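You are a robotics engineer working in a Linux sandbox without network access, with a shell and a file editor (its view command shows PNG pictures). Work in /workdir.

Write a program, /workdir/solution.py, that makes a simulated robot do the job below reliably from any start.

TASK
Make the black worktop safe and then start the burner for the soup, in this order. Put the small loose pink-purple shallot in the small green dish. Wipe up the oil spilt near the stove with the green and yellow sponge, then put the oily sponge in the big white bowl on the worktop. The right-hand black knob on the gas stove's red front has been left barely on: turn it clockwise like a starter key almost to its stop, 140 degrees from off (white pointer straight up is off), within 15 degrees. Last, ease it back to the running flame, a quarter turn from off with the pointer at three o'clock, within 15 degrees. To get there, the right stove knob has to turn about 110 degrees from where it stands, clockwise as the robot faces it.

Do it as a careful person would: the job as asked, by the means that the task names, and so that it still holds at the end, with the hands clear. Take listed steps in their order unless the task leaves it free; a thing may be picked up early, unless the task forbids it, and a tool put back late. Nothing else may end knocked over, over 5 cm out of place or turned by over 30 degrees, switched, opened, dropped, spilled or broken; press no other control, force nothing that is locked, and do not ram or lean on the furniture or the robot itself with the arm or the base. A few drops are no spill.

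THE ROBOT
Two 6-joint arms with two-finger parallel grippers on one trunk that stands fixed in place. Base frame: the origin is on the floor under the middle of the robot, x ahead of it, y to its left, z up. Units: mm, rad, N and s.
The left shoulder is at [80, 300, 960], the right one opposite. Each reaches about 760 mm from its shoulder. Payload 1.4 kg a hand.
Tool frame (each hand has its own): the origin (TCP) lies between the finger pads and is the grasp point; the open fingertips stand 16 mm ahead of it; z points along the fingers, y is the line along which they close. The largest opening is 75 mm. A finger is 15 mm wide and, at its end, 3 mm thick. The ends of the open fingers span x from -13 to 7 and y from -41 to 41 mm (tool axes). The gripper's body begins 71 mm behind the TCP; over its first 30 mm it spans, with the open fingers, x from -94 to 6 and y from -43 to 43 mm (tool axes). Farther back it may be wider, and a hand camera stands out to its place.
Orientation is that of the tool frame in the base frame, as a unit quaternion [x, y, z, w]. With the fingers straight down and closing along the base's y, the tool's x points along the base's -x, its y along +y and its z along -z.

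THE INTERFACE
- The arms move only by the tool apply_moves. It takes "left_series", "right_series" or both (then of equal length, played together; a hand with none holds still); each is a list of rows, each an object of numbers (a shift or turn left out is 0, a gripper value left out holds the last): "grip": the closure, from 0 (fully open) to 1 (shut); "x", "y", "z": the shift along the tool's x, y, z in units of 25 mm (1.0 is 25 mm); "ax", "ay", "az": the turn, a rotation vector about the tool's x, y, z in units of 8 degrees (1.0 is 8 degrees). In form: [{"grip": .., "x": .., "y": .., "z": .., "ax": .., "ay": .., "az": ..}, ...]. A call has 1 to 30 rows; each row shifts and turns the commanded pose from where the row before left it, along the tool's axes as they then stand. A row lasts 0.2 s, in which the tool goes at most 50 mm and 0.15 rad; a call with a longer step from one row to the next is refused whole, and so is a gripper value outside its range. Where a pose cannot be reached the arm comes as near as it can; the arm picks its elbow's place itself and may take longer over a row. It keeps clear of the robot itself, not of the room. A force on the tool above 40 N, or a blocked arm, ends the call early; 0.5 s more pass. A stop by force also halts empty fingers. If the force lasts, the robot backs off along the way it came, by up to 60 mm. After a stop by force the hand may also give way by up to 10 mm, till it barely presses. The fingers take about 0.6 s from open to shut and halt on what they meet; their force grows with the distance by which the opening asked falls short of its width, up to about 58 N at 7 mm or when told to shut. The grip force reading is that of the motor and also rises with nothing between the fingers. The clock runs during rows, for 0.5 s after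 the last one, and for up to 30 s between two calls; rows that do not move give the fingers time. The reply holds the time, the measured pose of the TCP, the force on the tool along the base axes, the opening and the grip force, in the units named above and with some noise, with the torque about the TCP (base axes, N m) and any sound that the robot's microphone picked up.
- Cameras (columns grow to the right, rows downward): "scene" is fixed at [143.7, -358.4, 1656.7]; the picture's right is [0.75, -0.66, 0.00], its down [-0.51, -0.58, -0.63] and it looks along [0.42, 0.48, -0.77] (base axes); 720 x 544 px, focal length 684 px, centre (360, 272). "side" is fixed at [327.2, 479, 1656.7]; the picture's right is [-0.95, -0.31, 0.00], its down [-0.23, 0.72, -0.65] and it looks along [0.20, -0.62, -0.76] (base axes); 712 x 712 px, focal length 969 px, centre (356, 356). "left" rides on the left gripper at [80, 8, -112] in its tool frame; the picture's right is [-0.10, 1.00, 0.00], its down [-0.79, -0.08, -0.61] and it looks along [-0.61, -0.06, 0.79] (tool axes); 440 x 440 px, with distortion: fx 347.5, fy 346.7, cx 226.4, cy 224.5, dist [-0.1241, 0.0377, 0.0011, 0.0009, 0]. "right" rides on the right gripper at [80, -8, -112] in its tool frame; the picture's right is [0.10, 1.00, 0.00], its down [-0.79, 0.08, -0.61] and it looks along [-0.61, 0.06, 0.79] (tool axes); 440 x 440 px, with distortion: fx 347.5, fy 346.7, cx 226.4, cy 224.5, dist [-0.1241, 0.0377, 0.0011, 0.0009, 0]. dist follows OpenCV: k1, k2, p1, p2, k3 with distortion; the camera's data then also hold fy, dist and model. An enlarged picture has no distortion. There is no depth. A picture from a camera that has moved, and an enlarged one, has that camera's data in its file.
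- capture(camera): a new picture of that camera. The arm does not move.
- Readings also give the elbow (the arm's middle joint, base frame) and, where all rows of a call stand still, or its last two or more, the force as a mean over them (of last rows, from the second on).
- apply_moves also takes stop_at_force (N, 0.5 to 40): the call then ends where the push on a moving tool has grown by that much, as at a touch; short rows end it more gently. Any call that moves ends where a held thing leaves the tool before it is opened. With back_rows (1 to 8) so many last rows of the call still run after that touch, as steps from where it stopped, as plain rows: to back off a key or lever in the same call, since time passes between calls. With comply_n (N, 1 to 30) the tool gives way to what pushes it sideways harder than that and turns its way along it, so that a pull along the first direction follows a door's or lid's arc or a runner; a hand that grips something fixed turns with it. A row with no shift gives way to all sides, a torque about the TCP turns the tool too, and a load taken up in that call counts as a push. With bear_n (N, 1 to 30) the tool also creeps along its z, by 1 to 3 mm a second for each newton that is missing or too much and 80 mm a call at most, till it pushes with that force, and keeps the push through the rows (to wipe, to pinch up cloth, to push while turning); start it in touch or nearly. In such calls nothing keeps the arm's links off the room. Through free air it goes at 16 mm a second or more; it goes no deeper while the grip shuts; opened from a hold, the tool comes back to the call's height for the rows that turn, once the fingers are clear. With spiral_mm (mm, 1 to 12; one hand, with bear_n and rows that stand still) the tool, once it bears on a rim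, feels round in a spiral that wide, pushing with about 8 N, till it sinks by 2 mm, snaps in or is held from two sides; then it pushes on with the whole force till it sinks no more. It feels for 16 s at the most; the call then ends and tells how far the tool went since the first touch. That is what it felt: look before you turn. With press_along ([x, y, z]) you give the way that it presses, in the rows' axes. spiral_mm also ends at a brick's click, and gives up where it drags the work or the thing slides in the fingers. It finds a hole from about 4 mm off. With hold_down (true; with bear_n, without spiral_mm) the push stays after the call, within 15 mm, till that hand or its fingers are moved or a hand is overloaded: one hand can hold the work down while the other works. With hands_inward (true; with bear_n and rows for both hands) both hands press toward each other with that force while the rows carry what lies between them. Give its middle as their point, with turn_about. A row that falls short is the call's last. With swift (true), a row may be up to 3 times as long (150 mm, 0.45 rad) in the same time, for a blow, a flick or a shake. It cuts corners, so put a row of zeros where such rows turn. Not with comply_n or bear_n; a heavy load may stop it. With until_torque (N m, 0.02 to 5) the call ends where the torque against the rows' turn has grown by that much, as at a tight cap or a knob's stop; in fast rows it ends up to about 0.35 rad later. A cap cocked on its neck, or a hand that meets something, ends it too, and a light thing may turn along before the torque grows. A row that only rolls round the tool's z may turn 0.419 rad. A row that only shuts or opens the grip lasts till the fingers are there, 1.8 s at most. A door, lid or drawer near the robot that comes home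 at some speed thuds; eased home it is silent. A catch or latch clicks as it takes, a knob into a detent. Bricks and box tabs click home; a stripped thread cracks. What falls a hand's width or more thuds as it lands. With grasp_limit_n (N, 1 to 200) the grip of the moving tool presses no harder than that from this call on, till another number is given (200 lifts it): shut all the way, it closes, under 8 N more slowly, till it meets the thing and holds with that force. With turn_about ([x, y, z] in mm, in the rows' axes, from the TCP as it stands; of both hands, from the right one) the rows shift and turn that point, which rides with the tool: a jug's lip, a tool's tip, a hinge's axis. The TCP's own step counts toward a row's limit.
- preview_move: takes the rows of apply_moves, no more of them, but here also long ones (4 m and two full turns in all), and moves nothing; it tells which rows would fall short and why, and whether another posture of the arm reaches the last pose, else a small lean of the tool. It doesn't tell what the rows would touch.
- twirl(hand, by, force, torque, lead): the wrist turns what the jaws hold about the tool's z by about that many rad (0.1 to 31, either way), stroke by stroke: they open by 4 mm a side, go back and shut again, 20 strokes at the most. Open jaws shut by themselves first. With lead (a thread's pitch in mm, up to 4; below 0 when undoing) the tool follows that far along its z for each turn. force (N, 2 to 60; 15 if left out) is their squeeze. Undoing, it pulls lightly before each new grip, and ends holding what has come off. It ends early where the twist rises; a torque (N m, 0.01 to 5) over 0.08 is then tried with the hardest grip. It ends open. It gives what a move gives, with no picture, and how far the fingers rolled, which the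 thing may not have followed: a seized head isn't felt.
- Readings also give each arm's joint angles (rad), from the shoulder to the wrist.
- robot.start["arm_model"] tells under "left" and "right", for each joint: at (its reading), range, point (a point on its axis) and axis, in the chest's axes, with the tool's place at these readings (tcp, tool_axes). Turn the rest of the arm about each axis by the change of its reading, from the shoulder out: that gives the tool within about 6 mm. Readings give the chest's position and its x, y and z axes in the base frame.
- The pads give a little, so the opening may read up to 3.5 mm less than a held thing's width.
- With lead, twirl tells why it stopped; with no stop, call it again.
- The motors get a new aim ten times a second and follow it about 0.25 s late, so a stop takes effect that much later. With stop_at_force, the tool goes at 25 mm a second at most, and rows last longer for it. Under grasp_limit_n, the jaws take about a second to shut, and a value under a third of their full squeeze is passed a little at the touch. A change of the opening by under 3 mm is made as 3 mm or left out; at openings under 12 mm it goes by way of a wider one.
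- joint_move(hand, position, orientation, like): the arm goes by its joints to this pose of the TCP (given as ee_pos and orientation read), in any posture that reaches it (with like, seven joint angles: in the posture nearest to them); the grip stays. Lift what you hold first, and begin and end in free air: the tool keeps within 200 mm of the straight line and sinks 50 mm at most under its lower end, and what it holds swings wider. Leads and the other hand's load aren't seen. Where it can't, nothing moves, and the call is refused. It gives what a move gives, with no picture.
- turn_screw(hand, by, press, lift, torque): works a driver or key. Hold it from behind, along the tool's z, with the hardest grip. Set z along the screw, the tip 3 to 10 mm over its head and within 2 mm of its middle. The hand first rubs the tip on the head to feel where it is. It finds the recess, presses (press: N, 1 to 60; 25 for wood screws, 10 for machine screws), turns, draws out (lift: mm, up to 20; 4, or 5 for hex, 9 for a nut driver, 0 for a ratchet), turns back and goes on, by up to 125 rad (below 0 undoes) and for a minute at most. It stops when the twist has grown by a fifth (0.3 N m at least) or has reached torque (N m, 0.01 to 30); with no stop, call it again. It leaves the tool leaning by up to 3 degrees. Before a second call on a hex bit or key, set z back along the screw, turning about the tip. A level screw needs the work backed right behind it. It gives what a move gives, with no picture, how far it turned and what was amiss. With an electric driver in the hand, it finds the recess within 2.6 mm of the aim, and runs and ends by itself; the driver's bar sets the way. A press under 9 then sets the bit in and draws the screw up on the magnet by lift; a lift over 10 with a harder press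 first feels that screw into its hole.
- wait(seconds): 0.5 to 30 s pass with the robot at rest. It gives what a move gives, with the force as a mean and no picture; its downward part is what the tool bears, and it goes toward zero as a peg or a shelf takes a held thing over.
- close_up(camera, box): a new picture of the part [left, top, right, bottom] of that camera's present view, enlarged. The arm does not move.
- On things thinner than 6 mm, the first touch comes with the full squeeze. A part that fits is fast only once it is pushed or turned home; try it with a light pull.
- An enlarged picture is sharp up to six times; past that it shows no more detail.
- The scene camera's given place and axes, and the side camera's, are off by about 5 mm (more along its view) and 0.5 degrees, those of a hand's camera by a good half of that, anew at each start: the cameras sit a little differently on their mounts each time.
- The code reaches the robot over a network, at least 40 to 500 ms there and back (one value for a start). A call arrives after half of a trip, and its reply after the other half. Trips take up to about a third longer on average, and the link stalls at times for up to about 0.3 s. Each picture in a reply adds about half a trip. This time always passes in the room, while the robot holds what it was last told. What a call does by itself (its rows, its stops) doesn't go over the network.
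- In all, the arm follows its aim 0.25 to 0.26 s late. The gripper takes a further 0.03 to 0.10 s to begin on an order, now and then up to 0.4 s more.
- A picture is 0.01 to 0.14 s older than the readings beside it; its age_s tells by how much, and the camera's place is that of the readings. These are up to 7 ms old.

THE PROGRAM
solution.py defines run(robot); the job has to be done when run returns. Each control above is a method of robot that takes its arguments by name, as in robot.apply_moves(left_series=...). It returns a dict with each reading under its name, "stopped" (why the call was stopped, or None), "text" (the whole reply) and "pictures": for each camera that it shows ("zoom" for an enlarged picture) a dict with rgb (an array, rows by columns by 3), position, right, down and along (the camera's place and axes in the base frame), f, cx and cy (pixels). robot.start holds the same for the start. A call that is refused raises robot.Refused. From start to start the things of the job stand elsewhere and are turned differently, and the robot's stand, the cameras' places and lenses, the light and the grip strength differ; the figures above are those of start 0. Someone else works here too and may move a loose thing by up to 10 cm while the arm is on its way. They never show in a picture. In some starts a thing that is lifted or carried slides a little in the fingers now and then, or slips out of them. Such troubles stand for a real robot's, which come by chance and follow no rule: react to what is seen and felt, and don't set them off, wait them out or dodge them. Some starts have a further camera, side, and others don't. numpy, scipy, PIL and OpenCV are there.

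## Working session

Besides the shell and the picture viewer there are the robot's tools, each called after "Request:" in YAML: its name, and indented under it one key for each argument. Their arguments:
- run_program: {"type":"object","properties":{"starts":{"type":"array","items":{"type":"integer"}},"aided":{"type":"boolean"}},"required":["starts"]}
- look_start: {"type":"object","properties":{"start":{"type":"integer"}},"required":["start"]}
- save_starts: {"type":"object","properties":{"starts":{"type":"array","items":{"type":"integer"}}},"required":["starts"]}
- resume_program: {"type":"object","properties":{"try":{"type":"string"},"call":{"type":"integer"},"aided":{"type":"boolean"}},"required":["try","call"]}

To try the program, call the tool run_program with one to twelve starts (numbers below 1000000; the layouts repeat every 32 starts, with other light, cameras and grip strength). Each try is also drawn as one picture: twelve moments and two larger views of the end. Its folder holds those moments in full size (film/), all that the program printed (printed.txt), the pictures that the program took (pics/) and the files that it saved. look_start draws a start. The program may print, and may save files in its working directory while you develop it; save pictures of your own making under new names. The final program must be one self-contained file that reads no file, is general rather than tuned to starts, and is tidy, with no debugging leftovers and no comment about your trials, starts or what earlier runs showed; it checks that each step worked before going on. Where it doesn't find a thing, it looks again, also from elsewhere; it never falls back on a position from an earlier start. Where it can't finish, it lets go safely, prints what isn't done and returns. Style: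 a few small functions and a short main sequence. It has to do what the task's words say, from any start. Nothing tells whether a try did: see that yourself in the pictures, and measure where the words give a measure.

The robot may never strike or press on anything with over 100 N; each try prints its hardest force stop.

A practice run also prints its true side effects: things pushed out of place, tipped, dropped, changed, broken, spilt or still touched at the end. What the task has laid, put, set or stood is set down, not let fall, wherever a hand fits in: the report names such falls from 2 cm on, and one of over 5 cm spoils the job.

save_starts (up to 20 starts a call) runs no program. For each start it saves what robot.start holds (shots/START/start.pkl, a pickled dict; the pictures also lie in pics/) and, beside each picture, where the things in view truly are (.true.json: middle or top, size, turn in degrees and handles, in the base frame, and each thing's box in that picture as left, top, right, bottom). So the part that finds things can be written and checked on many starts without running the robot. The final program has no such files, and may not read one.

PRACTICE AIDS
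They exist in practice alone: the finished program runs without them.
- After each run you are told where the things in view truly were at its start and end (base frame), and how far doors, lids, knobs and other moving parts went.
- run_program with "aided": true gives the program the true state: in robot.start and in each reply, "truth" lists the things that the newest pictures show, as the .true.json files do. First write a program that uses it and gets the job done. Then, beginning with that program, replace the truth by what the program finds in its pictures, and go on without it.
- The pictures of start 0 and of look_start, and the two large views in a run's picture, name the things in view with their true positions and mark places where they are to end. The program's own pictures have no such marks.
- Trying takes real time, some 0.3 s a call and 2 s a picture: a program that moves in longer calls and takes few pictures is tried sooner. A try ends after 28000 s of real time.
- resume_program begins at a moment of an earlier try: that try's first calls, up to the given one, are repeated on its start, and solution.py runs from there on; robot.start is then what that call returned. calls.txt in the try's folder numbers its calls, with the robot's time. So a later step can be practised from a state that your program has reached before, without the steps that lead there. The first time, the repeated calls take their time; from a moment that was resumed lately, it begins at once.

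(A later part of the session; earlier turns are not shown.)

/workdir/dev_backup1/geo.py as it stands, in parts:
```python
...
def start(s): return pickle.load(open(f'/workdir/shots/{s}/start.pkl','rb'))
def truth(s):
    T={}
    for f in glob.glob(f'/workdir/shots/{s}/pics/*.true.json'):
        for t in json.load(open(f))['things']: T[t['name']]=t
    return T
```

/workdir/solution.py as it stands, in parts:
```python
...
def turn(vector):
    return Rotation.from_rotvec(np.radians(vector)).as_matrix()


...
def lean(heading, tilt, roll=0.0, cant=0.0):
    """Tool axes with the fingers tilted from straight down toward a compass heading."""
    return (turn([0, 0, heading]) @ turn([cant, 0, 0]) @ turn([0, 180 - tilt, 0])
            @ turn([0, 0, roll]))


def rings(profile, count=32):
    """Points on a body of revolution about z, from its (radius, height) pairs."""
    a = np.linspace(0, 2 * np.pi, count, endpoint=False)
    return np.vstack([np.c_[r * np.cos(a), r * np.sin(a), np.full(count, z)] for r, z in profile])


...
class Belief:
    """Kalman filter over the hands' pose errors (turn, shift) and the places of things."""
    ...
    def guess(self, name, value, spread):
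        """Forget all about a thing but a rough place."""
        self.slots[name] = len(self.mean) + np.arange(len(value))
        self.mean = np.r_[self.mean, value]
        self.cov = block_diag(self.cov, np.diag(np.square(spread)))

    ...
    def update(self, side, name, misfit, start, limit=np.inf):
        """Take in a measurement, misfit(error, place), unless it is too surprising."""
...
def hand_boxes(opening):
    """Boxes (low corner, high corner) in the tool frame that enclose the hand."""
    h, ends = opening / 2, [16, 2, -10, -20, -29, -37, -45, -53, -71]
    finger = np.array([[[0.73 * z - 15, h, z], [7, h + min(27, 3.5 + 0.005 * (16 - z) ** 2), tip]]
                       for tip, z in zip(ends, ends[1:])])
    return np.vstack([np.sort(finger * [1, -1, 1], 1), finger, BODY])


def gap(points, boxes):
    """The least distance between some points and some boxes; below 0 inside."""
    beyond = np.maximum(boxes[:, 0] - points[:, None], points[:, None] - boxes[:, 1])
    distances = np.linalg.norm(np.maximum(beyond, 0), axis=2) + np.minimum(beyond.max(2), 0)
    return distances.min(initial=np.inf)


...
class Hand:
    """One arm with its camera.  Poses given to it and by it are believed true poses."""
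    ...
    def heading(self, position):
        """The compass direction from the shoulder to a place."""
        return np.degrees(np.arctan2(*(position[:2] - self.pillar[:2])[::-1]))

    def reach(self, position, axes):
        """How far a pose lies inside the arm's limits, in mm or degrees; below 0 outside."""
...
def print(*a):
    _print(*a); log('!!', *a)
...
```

```bash
cd /workdir; cat > dev/t11.py <<'EOF'
import os,runpy; os.chdir('/tmp/mock'); G=runpy.run_path('/workdir/solution.py'); globals().update({k:v for k,v in G.items() if not k.startswith('_') and k!='print'})
import sys; sys.path.insert(0,'/workdir/dev'); import geo
from types import SimpleNamespace as NS
pts=rings([(r,z) for r,z in zip(np.interp(np.arange(10,86,5),[2,40,85],[33,67,89]),np.arange(10,86,5))],96)
for op in (70,):
  for gt,back in ((50,10),(50,0),(50,-10),(45,0)):
    R0=lean(0,gt); origin=np.array([back,0,-21])@R0
    for tilt in (45,50,55,60,65,70):
        out=[]
        for ahead in (0,8,16):
            R=lean(0,tilt)
            for h in range(20,90):
                p=np.array([ahead,0,h])-R@origin
                if gap((pts-p)@R,hand_boxes(op))>4: break
            out.append(h)
        print(op,'grasp',gt,back,'tilt',tilt,out,end='  |  ' if tilt%10 else '\n')
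B=Belief(); B.guess('x',np.zeros(4),np.ones(4)); h=Hand.__new__(Hand); h.belief=B; h.side='right'; st=geo.start(0); h.pillar=np.array(st['arm_model']['right']['point'][1])-[20,0,0]+st['chest position']
for b in ((720,-50),(720,0),(713,23),(770,-100),(770,-50),(770,0)):
    b=np.r_[b,890.]; print(b,[int(h.reach(b,lean(h.heading(b),t))) for t in (40,45,50,55,60,65,70)])
EOF
python3 dev/t11.py
```

```text
70 grasp 50 10 tilt 45 [24, 22, 30]  |  70 grasp 50 10 tilt 50 [34, 28, 35]
70 grasp 50 10 tilt 55 [43, 37, 38]  |  70 grasp 50 10 tilt 60 [51, 46, 41]
70 grasp 50 10 tilt 65 [58, 54, 50]  |  70 grasp 50 10 tilt 70 [64, 61, 58]
70 grasp 50 0 tilt 45 [25, 33, 41]  |  70 grasp 50 0 tilt 50 [27, 37, 47]
70 grasp 50 0 tilt 55 [35, 40, 52]  |  70 grasp 50 0 tilt 60 [43, 43, 56]
70 grasp 50 0 tilt 65 [50, 47, 61]  |  70 grasp 50 0 tilt 70 [57, 54, 66]
70 grasp 50 -10 tilt 45 [36, 44, 52]  |  70 grasp 50 -10 tilt 50 [39, 49, 58]
70 grasp 50 -10 tilt 55 [42, 53, 65]  |  70 grasp 50 -10 tilt 60 [44, 58, 72]
70 grasp 50 -10 tilt 65 [45, 62, 79]  |  70 grasp 50 -10 tilt 70 [50, 66, 88]
70 grasp 45 0 tilt 45 [23, 31, 39]  |  70 grasp 45 0 tilt 50 [28, 35, 44]
70 grasp 45 0 tilt 55 [37, 38, 49]  |  70 grasp 45 0 tilt 60 [45, 40, 54]
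70 grasp 45 0 tilt 65 [52, 48, 58]  |  70 grasp 45 0 tilt 70 [58, 55, 62]
[720. -50. 890.] [-70, -50, -31, -12, 4, 20, 33]
[720.   0. 890.] [-89, -69, -49, -31, -14, 1, 14]
[713.  23. 890.] [-92, -72, -53, -34, -17, -2, 11]
[ 770. -100.  890.] [-101, -81, -62, -43, -26, -11, 2]
[770. -50. 890.] [-116, -96, -76, -58, -41, -26, -12]
[770.   0. 890.] [-133, -113, -94, -76, -59, -44, -30]
```

```bash
cd /workdir; cat > dev/t11.py <<'EOF'
import os,runpy; os.chdir('/tmp/mock'); G=runpy.run_path('/workdir/solution.py'); globals().update({k:v for k,v in G.items() if not k.startswith('_') and k!='print'})
import sys; sys.path.insert(0,'/workdir/dev'); import geo
pts=rings([(r,z) for r,z in zip(np.interp(np.arange(10,86,7.5),[2,40,85],[33,67,89]),np.arange(10,86,7.5))],72)
B=Belief(); h=Hand.__new__(Hand); h.belief=B; h.side='right'; st=geo.start(0); h.pillar=np.array(st['arm_model']['right']['point'][1])-[20,0,0]+st['chest position']
from collections import Counter
C=Counter(tuple(np.round(np.array(geo.truth(s)['noodle bowl']['centre'][:2])/10)*10) for s in range(32) if 'noodle bowl' in geo.truth(s))
for b,n in sorted(C.items()):
    b=np.r_[b,820.]; out=[]
    for back,up in ((10,21),(20,21),(20,26),(30,21)):
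        origin=np.array([back,0,-up])@lean(0,50); best=None
        for hh in range(24,80,2):
            for tilt,ahead in product(range(45,86,5),range(-16,17,4)):
                hd=h.heading(b); R=lean(hd,tilt); p=b+turn([0,0,hd])@[ahead,0,hh]-R@origin
                if h.reach(p,R)>0 and gap((pts+b-p)@R,hand_boxes(70))>4: best=(hh,tilt,ahead); break
            if best: break
        out.append(best)
    print(b[:2],n,out)
EOF
python3 dev/t11.py
```

```text
[710. -70.] 1 [(36, 55, 12), (40, 50, 4), (36, 50, 4), (38, 50, 16)]
[ 720. -100.] 5 [(36, 55, 12), (40, 50, 4), (36, 50, 4), (38, 50, 16)]
[720. -80.] 1 [(38, 55, 8), (40, 55, 16), (36, 55, 16), (44, 50, 8)]
[720. -50.] 11 [(42, 60, 16), (46, 55, 8), (42, 55, 8), (48, 55, 16)]
[720. -30.] 1 [(46, 60, 8), (48, 60, 16), (44, 60, 16), (52, 55, 8)]
[720.   0.] 3 [(50, 65, 16), (54, 60, 8), (50, 55, -12), (56, 55, -4)]
[740. -20.] 1 [(56, 65, 4), (58, 60, -8), (52, 65, 16), (60, 60, 4)]
[740.  20.] 1 [(62, 65, -16), (64, 65, -4), (60, 65, -8), (66, 60, -12)]
[750. -30.] 1 [(60, 65, -8), (60, 60, -12), (56, 60, -12), (62, 60, 0)]
[750. -20.] 1 [(60, 65, -8), (62, 65, 0), (56, 60, -12), (64, 60, -4)]
[760. -80.] 1 [(56, 60, -12), (56, 65, 16), (52, 60, 0), (58, 60, 8)]
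[760. -20.] 1 [(62, 65, -16), (66, 65, -12), (60, 65, -8), (68, 60, -16)]
[ 770. -100.] 2 [(58, 60, -16), (60, 60, -12), (56, 60, -12), (62, 55, -16)]
[770. -50.] 2 [(62, 65, -16), (64, 65, -4), (60, 65, -8), (66, 60, -12)]
```

```bash
cd /workdir && ls && ls dev && wc -l dev/p*.py solution.py && cat dev/build.sh && cat dev/p3_steps.py
```

```text
dev
dev_backup1
pics
runs
shots
solution.py
start0
bfit.py
build.sh
calib.py
devlog.py
e1.py
e2.py
fing.py
geo.py
kfit.py
lib0.py
m1.png
m2.png
mock.py
mont.py
off.py
p1_vision.py
p1b_more.py
p2_hand.py
p3_steps.py
summ.py
summ2.py
t1.py
t10.py
t11.py
t2.py
t3.py
t4.py
t5.py
t6.py
t7.py
t8.py
t9.py
tv.py
x1.py
x2.py
   430 dev/p1_vision.py
    92 dev/p1b_more.py
   140 dev/p2_hand.py
   445 dev/p3_steps.py
  1199 solution.py
  2306 total
#!/bin/bash
cd /workdir
if [ "$1" = final ]; then cat dev/p1_vision.py dev/p1b_more.py dev/p2_hand.py dev/p3_steps.py > solution.py
else cat dev/p1_vision.py dev/p1b_more.py dev/p2_hand.py dev/p3_steps.py dev/devlog.py > solution.py; fi
python3 -c "import ast;ast.parse(open('/workdir/solution.py').read())" && python3 -m pyflakes solution.py 2>/dev/null | grep -v redefinition
wc -l solution.py


# ---------------------------------------------------------------- looking and reaching

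SPOTS = [np.array([x, y, WORKTOP]) for x, y in
         ((600, -240), (690, -70), (570, -100), (570, -330), (740, -200), (600, 40))]


def things(belief, but=None):
    """The outline points of the things known to stand on the worktop."""
    return {name: posed(name, belief[name]) for name in SHAPES if name in belief and name != but}


def obstacles(belief, but=None):
    """Points on the outlines of those things, and on the sponge's long edges."""
    edges = [np.linspace(points, np.roll(points, 1, 0), 6 if name == 'sponge' else 1)
             for name, points in things(belief, but).items()]
    return np.vstack([np.zeros((0, 3))] + [edge.reshape(-1, 3) for edge in edges])


def best_pose(hand, options, opening, but=None, enough=14):
    """Of options (position, axes, cost), the best, and if it is both in reach and clear."""
    points, boxes, rated = obstacles(hand.belief, but), hand_boxes(opening), []
    for position, axes, cost in options:
        reach = min(hand.reach(position + lift * UP, axes) for lift in (0, 30))
        room = position[2] + (BODY * axes[2]).min(1).sum(1).min() - WORKTOP + 6
        if reach > -15:
            room = min(room, gap((points - position) @ axes, boxes))
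        merit = 4 * min(reach, 8) + 3 * min(room, enough) - cost - 1000 * (reach <= -15)
        rated.append((merit, position, axes, reach > 0 and room > 5))
    return max(rated, key=lambda option: option[0])[1:]


def travel(hand, position, axes, within=10.0):
    """Go to a pose by the lowest way on which hand and load clear the things on the worktop."""
    def room(position, axes):
        local = (points - position) @ axes
        least = gap(local, hand_boxes(hand.opening))
        if hand.load:
            outline = SHAPES[hand.load.name].points
            box = np.array([[outline.min(0), outline.max(0)]])
            least = min(least, gap((local - hand.load.origin) @ hand.load.axes, box))
        return least
    points, start = obstacles(hand.belief), hand.pose()
    if np.linalg.norm(position[:2] - start[0][:2]) < 45:
        return hand.move(position, axes, within, pace=8)
    line = [between(start, (position, axes), share) for share in np.linspace(0, 1, 9)]
    for height in range(875, 965, 10):
        way = [(np.r_[place[:2], max(place[2], height)], turned) for place, turned in line]
        if min(room(*pose) for pose in way[1:-1]) > 15:
            break
    hand.rise(height - 6)
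    if min(start[0][2], position[2]) < height:
        hand.follow(way[2::2], 25)
    return hand.move(position, axes, within, pace=20)


def park(hand):
    travel(hand, np.array([400, 250 if hand.side == 'left' else -250, 980.0]), lean(0, 15), 30)


def look_at(hand, point, distance, swing=0):
    """Take in a view with a point in the part that the fingers leave free, and what it shows."""
    options = []
    for tilt in range(15, 61, 5):
        axes = lean(hand.heading(point) + swing, tilt)
        eye = point - distance * axes @ [-0.33, 0, 0.94]
        options.append((eye - axes @ [80, 0, -112], axes, abs(tilt - 22) / 2))
    travel(hand, *best_pose(hand, options, hand.opening)[:2], within=15)
    view = hand.look()
    return view, sight_all(hand.belief, view)


def find(hand, name, near=None):
    """See a thing where it last was, or else look for it all round.  Returns the view."""
    if near is None:
        near = hand.belief[name][:3] if name in hand.belief else SPOTS[name == 'bowl']
    height = SHAPES[name].points[:, 2].mean()
    spots = [near] + sorted(SPOTS, key=lambda spot: np.linalg.norm(spot - near))
    for distance, swing in ((250, 0), (190, 20)):
        for spot in spots:
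            view, seen = look_at(hand, spot + height * UP, distance + 4.5 * height, swing)
            if name in seen:
                return view
    raise Trouble(f'the {name} is nowhere to be seen')


def close_in(hand, name, plan, stages, watcher=None):
    """Come to a planned pose at a thing in stages, each with a look; start over if it moved.

    A stage is how far back from that pose and how far above it to stop, and how exactly.
    """
    def staged(place, back, up):
        spin = turn([0, 0, place[3] - first[3]])
        offset = turn([0, 0, np.degrees(np.arctan2(axes[1, 2], axes[0, 2]))]) @ [-back, 0, up]
        return place[:3] + spin @ (position + offset - first[:3]), spin @ axes

    def reached(back, up, within):
        for _ in range(2):
            aimed = belief[name]
            travel(hand, *staged(aimed, back, up), within)
            if name not in sight_all(belief, watcher.look()) and up == stages[0][1]:
                belief.forget(name)
            shift = np.linalg.norm((belief[name] - aimed) * [1, 1, 1, 0.7]) if name in belief else 99
            if not within < shift < 15:
                break
        return shift < 15
    belief, watcher, near = hand.belief, watcher or hand, None
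    for _ in range(5):
        if name not in belief:
            find(watcher, name, near)
        first, (position, axes) = belief[name], plan(hand)
        if all(reached(*stage) for stage in stages):
            return
        near = first[:3]
        hand.rise(position[2] + stages[0][1])
        travel(hand, *staged(first, *stages[0][:2]))
    raise Trouble(f'the {name} does not stay in its place')


def take(hand, name, force, widths):
    """Shut the fingers on a thing and lift it off the worktop."""
    (position, axes), place = hand.pose(), hand.belief[name]
    if not widths[0] < hand.grip(0, force) < widths[1]:
        raise Trouble(f'the fingers have missed the {name}')
    heading = np.degrees(np.arctan2(axes[1, 2], axes[0, 2]))
    hand.load = Load(name, (place[:3] - position) @ axes * [1, 0, 1],
                     axes.T @ turn([0, 0, heading]), (position, axes))
    hand.belief.forget(name)
    hand.belief.taken.add(name)
    hand.rise(position[2] + 35)


def let_go(hand, opening, height):
    """Open the fingers just enough and draw them out, up to a height."""
    hand.load = None
    hand.grip(opening)
    position, axes = hand.pose()
    hand.move(position + 25 * UP - 15 * axes[:, 2], axes, pace=8)
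    hand.rise(height)
    hand.grip(OPEN)


def lies_in(hand, name, vessel):
    """Whether a thing's colours show inside a vessel's rim."""
    hand.belief.taken.add(name)
    view = find(hand, vessel)
    place, (radius, _, height) = hand.belief[vessel], SHAPES[vessel].points.max(0)
    inside = view.fill(view.project(rings([(0.8 * radius, 0.8 * height)]) + place[:3], hand.error), 0)
    whole = view.fill(view.project(posed(name, place), hand.error), 0)
    if (coloured(view, name) & inside & ~view.blind).sum() < 0.25 * whole.sum():
        hand.belief.taken.remove(name)
    return name in hand.belief.taken


# ---------------------------------------------------------------- the shallot

def plan_shallot_grasp(hand):
    place, options = hand.belief['shallot'][:3], []
    for swing, tilt in product(range(-40, 41, 10), range(20, 51, 5)):
        axes = lean(hand.heading(place) + swing, tilt)
        tip = -(axes @ [7, 0, 16])[2] + 3
        position = place + 13 * UP + axes[:, 2] * (tip - 13) / axes[2, 2]
        options.append((position, axes, 0.2 * abs(swing) + 0.3 * abs(tilt - 30)))
    return best_pose(hand, options, 56, but='shallot')[:2]


def plan_shallot_release(hand):
    place, options = hand.belief['dish'][:3], []
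    middle = hand.load.origin + hand.load.axes @ (13 * UP)
    for swing, tilt, height in product(range(-40, 31, 10), range(30, 66, 5), (26, 31, 36)):
        axes = lean(hand.heading(place) + swing, tilt)
        options.append((place + height * UP - axes @ middle, axes,
                        0.15 * abs(swing) + 0.2 * tilt + height))
    return best_pose(hand, options, 40, but='dish')[:2]


def put_shallot_in_dish(job):
    hand = job.right
    if not hand.load:
        for spot in SPOTS[:2]:
            look_at(hand, spot, 400)
        if 'shallot' not in hand.belief or job.shallot_moved:
            if lies_in(hand, 'shallot', 'dish'):
                return
        if 'dish' not in hand.belief:
            find(hand, 'dish')
        hand.grip(56)
        close_in(hand, 'shallot', plan_shallot_grasp, [(0, 70, 6), (0, 30, 3), (0, 0, 2.5)])
        job.shallot_moved = True
        take(hand, 'shallot', 15, (18, 38))
    close_in(hand, 'dish', plan_shallot_release, [(0, 40, 4), (0, 15, 3), (0, 0, 2.5)])
    let_go(hand, 40, 900)
    if not lies_in(hand, 'shallot', 'dish'):
        raise Trouble('the shallot is not in the dish')


# ---------------------------------------------------------------- the sponge

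def sponge_grasp(hand):
    """The best pose for taking the sponge by its long sides, and whether it is a safe one."""
    place, options = hand.belief['sponge'], []
    for flip, tilt, back, cant in product((0, 180), (45, 50), (10, 20), (0, -6, 6)):
        heading = (place[3] + flip + 180) % 360 - 180
        options.append((place[:3] + turn([0, 0, heading]) @ [-back, 0, 21],
                        lean(heading, tilt, 0, cant),
                        50 - tilt + 0.3 * back + abs(cant) + 0.05 * abs(heading)))
    return best_pose(hand, options, OPEN, but='sponge')


def straighten_sponge(hand):
    """Press the fingertips on the sponge and twist it to point away from the shoulder."""
    def twist():
        place = hand.belief['sponge']
        return np.clip((hand.heading(place) - place[3] + 90) % 180 - 90, -70, 70)

    def pressing(swing):
        place = hand.belief['sponge'][:3]
        axes = lean(hand.heading(place) + swing, 35)
        return place + 23 * UP - axes @ [3, 0, 16], axes
    hand.grip(48)
    close_in(hand, 'sponge', lambda _: pressing(-twist() / 2), [(30, 70, 6), (0, 35, 4)])
    angle, place = twist(), hand.belief['sponge']
    hand.follow([pressing(-angle / 2)], 6)
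    hand.follow([pressing(swing) for swing in np.linspace(-angle / 2, angle / 2, 8)[1:]], 16)
    hand.belief.guess('sponge', place + [0, 0, 0, angle], (15, 15, 0.3, 20))
    hand.rise(900)


def take_sponge(hand):
    for _ in range(2):
        find(hand, 'sponge')
        if sponge_grasp(hand)[2]:
            break
        straighten_sponge(hand)
    hand.grip(OPEN)
    close_in(hand, 'sponge', lambda _: sponge_grasp(hand)[:2], [(50, 65, 6), (15, 38, 2.5), (0, 0, 2.5)])
    take(hand, 'sponge', 18, (12, 64))


def see_oil(hand, point, swings):
    """Which cells of the worktop show oil, and which were seen at all, in views of a point."""
    maps = []
    for swing in swings:
        view, _ = look_at(hand, point, 300, swing)
        maps.append(oil_map(view, things(hand.belief), hand.error))
    excess = np.ma.masked_invalid(maps).mean(0)
    return (excess > 2.3).filled(False), ~np.ma.getmaskarray(excess)


def find_oil(hand):
    """The cells that the puddle covers."""
    for y in (0, -110, 90, -200):
        point = np.array([585, y, WORKTOP])
        for swings in ((0,), (-5, 25)):
            puddles = blobs(closed(see_oil(hand, point, swings)[0], 3), 350)
            if not puddles:
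                break
            point = CELLS[puddles[0]].mean(0)
        else:
            return puddles[0]
    raise Trouble('the oil is nowhere to be seen')


def wipe(hand, oil):
    """Rub the held sponge to and fro over some cells, overshooting since the soft arm lags."""
    load, middle = hand.load, CELLS[oil].mean(0)
    options = [(middle + turn([0, 0, heading]) @ ([15, 45, 0] - load.origin @ load.axes),
                turn([0, 0, heading]) @ load.axes.T, heading) for heading in range(15, 41, 5)]
    axes = best_pose(hand, options, hand.opening)[1]
    level = axes @ load.axes
    (near, right), (far, left) = np.percentile((CELLS[oil] - middle) @ level[:, :2], (0.5, 99.5), 0)
    near, far = min(near + 20, -20), max(far - 36, 8)

    def over(ahead, across, height):
        return middle + level @ [ahead, across, height] - axes @ load.origin, axes
    travel(hand, *over(0, right + 10, 38))
    hand.move(*over(0, right + 10, 10), within=5, pace=8)
    press = {'bear_n': 6, 'press_along': (-UP @ hand.read_pose()[1]).tolist()}
    hand.play([{'x': 0.0}] * 8, **press)
    height = hand.pose()[0][2] - over(0, 0, 0)[0][2]
    left, right = left + 28, right - 15
    path = [(0, left), (near, left), (near, right), (near, left), (far, left), (far, right),
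            (far, left), (0, left), (0, right)]
    hand.follow([over(*corner, height) for corner in path], 13, **press)
    hand.rise(880)


def wipe_up_oil(job):
    park(job.left)
    if job.oil is None:
        job.oil = job.to_wipe = find_oil(job.right)
    if not job.right.load:
        take_sponge(job.right)
    wipe(job.right, job.to_wipe)
    job.wipes += 1
    travel(job.right, job.right.load.home[0] + 40 * UP, job.right.pose()[1])
    oily, seen = see_oil(job.left, CELLS[job.oil].mean(0), (0, 20))
    rest = np.any([np.zeros_like(oily)] + blobs(oily & widen(job.oil, 10), 12), 0)
    if rest.sum() > 0.012 * job.wipes * job.oil.sum() or seen[job.oil].mean() < 0.8:
        job.to_wipe = job.oil | rest
        raise Trouble('some oil is left')


def plan_sponge_release(hand):
    place, options = hand.belief['bowl'][:3], []
    for swing, tilt, height, ahead in product((0, -12, 12), range(45, 76, 5), range(32, 61, 4), (0, 12)):
        heading = hand.heading(place) + swing
        axes = lean(heading, tilt)
        position = place + turn([0, 0, heading]) @ [ahead, 0, height] - axes @ hand.load.origin
        options.append((position, axes, height + 0.3 * (tilt + ahead) + 0.2 * abs(swing)))
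    return best_pose(hand, options, 70, enough=7)[:2]


def put_sponge_in_bowl(job):
    hand = job.right
    if not hand.load:
        park(job.left)
        if lies_in(hand, 'sponge', 'bowl'):
            return
        take_sponge(hand)
    find(job.left, 'bowl')
    close_in(hand, 'bowl', plan_sponge_release, [(150, 60, 8), (0, 62, 5), (0, 0, 3)], job.left)
    let_go(hand, 70, 950)
    park(job.left)
    if not lies_in(hand, 'sponge', 'bowl'):
        raise Trouble('the sponge is not in the bowl')


# ---------------------------------------------------------------- the burner

def find_knob(hand):
    for x, y, heading in ((470, 200, -5), (440, 130, -10), (440, 270, 0), (400, 200, -5)):
        hand.move(np.array([x, y, 960.0]), lean(heading, 50), within=12)
        if sight_knob(hand.belief, hand.look()):
            return
    raise Trouble('the knob is nowhere to be seen')


def take_knob(hand):
    """Take the knob's bar by its ends, with the camera under the hand."""
    hand.grip(62)
    for back, up, within in ((110, 20, 6), (50, 0, 3), (15, 0, 2), (0, 0, 2)):
        place = hand.belief['knob']
        hand.move(place[:3] + [-12 - back, 0, up], turn([place[3] - 92, 0, 0]) @ lean(0, 68),
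                  within, pace=25 if back > 40 else 6)
        if back:
            sight_knob(hand.belief, hand.look())
    if not 36 < hand.grip(0, 40) < 48:
        raise Trouble('the fingers have missed the knob')


def read_pointer(hand):
    """The angle of the knob between the fingers."""
    view = hand.look()
    bar = view.fill(view.pixels(corners([[-10, -24, -4], [8, 24, -4]])), 0)
    stripe = stripe_in(view, bar & ~view.blind)
    if stripe is None:
        raise Trouble("the knob's pointer is not to be seen")
    return (pointer_angle(view, stripe, hand.error) + 15) % 180 - 15


def turn_knob(hand, aim, pace):
    for _ in range(4):
        missing = aim - read_pointer(hand)
        if abs(missing) < 5:
            return
        position, axes = hand.pose()
        hand.follow([(position, turn([missing, 0, 0]) @ axes)], pace)
    raise Trouble(f'the knob does not turn to {aim} degrees')


def leave_knob(hand):
    position, axes = hand.pose()
    if 'knob' in hand.belief and np.linalg.norm(position - hand.belief['knob'][:3]) < 60:
        hand.grip(62)
        hand.move(position - [60, 0, 0], axes, pace=12)


def start_burner(job):
    hand = job.left
    park(job.right)
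    find_knob(hand)
    take_knob(hand)
    if not job.lit:
        turn_knob(hand, 139, 20)
        job.lit = True
    turn_knob(hand, 91, 12)
    leave_knob(hand)
    if not sight_knob(hand.belief, hand.look()):
        find_knob(hand)
    if abs(hand.belief['knob'][3] - 91) > 10:
        raise Trouble('the knob is not at the running flame')


# ---------------------------------------------------------------- the job

def recover(job):
    """Get the hands up and clear of the things, and open if they are empty."""
    leave_knob(job.left)
    if not job.right.load:
        job.right.grip(max(job.right.opening, 56))
    job.right.rise(880 if job.right.load else 920)


def persist(step, job):
    for tries_left in range(5, -1, -1):
        try:
            return step(job)
        except Trouble as trouble:
            if not tries_left:
                raise
            print(f'Trying again, as {trouble}.')
            recover(job)


def stand_down(job):
    """Put back what is still held, and take the hands away from the worktop."""
    recover(job)
    park(job.left)
    if job.right.load:
        position, axes = job.right.load.home
        travel(job.right, position + 35 * UP, axes)
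        job.right.move(position + 3 * UP, axes, within=3, pace=6)
        let_go(job.right, OPEN, 920)
    park(job.right)


def run(robot):
    belief = Belief()
    left, right = Hand(robot, 'left', belief), Hand(robot, 'right', belief)
    left.other, right.other = right, left
    job = SimpleNamespace(left=left, right=right, shallot_moved=False, oil=None, wipes=0, lit=False)
    steps = [put_shallot_in_dish, wipe_up_oil, put_sponge_in_bowl, start_burner]
    try:
        while steps:
            persist(steps[0], job)
            steps.pop(0)
    except (Trouble, robot.Refused) as trouble:
        undone = ', '.join(step.__name__.replace('_', ' ') for step in steps)
        print(f'Stopped, as {trouble}.  Not done: {undone}.')
    try:
        persist(stand_down, job)
    except (Trouble, robot.Refused) as trouble:
        print(f'The hands are not clear, as {trouble}.')
```

```bash
cd /workdir && cat dev/p2_hand.py
```

```text
# ---------------------------------------------------------------- the hands

# A held thing: its name, its place and axes in the tool frame, and the pose it was taken in.
Load = namedtuple('Load', 'name origin axes home')
BODY = np.array([[[-94, -48, -101], [8, 48, -71]], [[-115, -38, -200], [0, 38, -101]],
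                 [[0, -22, -128], [97, 22, -96]]])


def hand_boxes(opening):
    """Boxes (low corner, high corner) in the tool frame that enclose the hand."""
    h, ends = opening / 2, [16, 2, -10, -20, -29, -37, -45, -53, -71]
    finger = np.array([[[0.73 * z - 15, h, z], [7, h + min(27, 3.5 + 0.005 * (16 - z) ** 2), tip]]
                       for tip, z in zip(ends, ends[1:])])
    return np.vstack([np.sort(finger * [1, -1, 1], 1), finger, BODY])


def gap(points, boxes):
    """The least distance between some points and some boxes; below 0 inside."""
    beyond = np.maximum(boxes[:, 0] - points[:, None], points[:, None] - boxes[:, 1])
    distances = np.linalg.norm(np.maximum(beyond, 0), axis=2) + np.minimum(beyond.max(2), 0)
    return distances.min(initial=np.inf)


def between(start, end, share):
    """The pose part of the way from one pose to another."""
    spin = turn_between(start[1], end[1])
    return start[0] + share * (end[0] - start[0]), start[1] @ turn(share * spin)


class Hand:
    """One arm with its camera.  Poses given to it and by it are believed true poses."""

    def __init__(self, robot, side, belief):
        self.robot, self.side, self.belief, self.reply = robot, side, belief, robot.start
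        self.load, self.other, self.mount = None, None, np.zeros(3)
        self.mount = find_mount(self.view_in(robot.start))
        self.pillar = np.array(robot.start['arm_model'][side]['point'][1]) - [20, 0, 0]
        self.pillar += robot.start['chest position']

    def reading(self, name):
        return np.array(self.reply[f'{self.side}_{name}'], float)

    @property
    def opening(self):
        return float(self.reading('grip_width'))

    @property
    def error(self):
        return self.belief[self.side]

    def read_pose(self):
        return self.reading('ee_pos'), Rotation.from_quat(self.reading('orientation')).as_matrix()

    def pose(self):
        position, axes = self.read_pose()
        return position + self.error[3:], turn(self.error[:3]) @ axes

    def as_read(self, position, axes):
        return position - self.error[3:], turn(-self.error[:3]) @ axes

    def heading(self, position):
        """The compass direction from the shoulder to a place."""
        return np.degrees(np.arctan2(*(position[:2] - self.pillar[:2])[::-1]))

    def reach(self, position, axes):
        """How far a pose lies inside the arm's limits, in mm or degrees; below 0 outside."""
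        position, axes = self.as_read(position, axes)
        wrist = position + axes @ [-44, 0, -166.3]
        plane = turn([0, 0, self.heading(wrist)])
        (out, _, up), (x, y, z) = (wrist - self.pillar) @ plane, axes.T @ plane
        pitch = np.arctan2(z[0], z[2]) % (2 * np.pi)
        hinge = np.array([np.cos(pitch), 0, -np.sin(pitch)])
        out, up = out - 20 - 74 * np.sin(pitch), up - 74 * np.cos(pitch)
        span = np.hypot(out, up)
        bend = np.arccos(min(1, (span ** 2 + 252.3 ** 2 - 264 ** 2) / (2 * span * 252.3)))
        joints = (pitch - np.arctan2(out, up) - bend - 0.2403, np.arcsin(z[1]),
                  np.arctan2(hinge @ y, hinge @ x))
        return min(512 - span, *(np.array([88, 88, 118]) - abs(np.degrees(joints))))

    def view_in(self, reply):
        picture = reply['pictures'][self.side]
        return View(self.side, picture, *self.read_pose(), self.opening, self.mount)

    def look(self):
        """A new picture, blind where the other hand is."""
        view = self.view_in(self.robot.capture(camera=self.side))
        self.belief.drift(view)
        position, axes = self.other.pose()
        for part in fingers(self.other.opening) + [corners(box) for box in BODY]:
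            view.blind |= view.fill(view.project(part @ axes.T + position, self.error), 8)
        return view

    def play(self, rows, **options):
        """Run rows, and make sure that they ran to their end and the load is still there."""
        for first in range(0, len(rows), 30):
            series = {f'{self.side}_series': rows[first:first + 30]}
            self.reply = self.robot.apply_moves(**series, **options)
            if self.load and (self.opening < 8 or 'left the' in (self.reply['stopped'] or '')):
                name, self.load = self.load.name, None
                self.belief.taken.discard(name)
                raise Trouble(f'the {name} has slipped out of the fingers')
            if self.reply['stopped']:
                raise Trouble(f"the {self.side} arm was stopped: {self.reply['stopped']}")

    def follow(self, poses, pace, **options):
        """Go through poses in straight lines, at this many mm a row."""
        rows, (position, axes) = [], self.read_pose()
        for pose in poses:
            aim, aim_axes = self.as_read(*pose)
            way, spin = aim - position, turn_between(axes, aim_axes)
            count = 1 + int(max(np.linalg.norm(way), 4 * np.linalg.norm(spin)) / pace)
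            for _ in range(count):
                step = np.r_[way @ axes / 25, spin / 8] / count
                rows.append(dict(zip(('x', 'y', 'z', 'ax', 'ay', 'az'), step.tolist())))
                axes = axes @ turn(spin / count)
            position = aim
        self.play(rows + [{'x': 0.0}] * 2, **options)

    def move(self, position, axes, within=6.0, pace=25.0):
        """Go to a pose and make up for the joints' give, but do not push on."""
        for done in range(4):
            now, now_axes = self.pose()
            off = np.linalg.norm(turn_between(now_axes, axes))
            if np.linalg.norm(position - now) < within and off < 0.5 + within / 2:
                break
            if done and np.linalg.norm(self.reading('ft_force')) > 25:
                break
            self.follow([(position, axes)], pace)

    def rise(self, height):
        position, axes = self.pose()
        if position[2] < height:
            self.move(np.r_[position[:2], height], axes, pace=12)

    def grip(self, opening, force=200):
        """Set the opening, or shut on a thing with this force.  Returns the opening."""
        self.play([{'grip': 1 - opening / OPEN}] + [{'x': 0.0}] * 3, grasp_limit_n=force)
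        return self.opening
```

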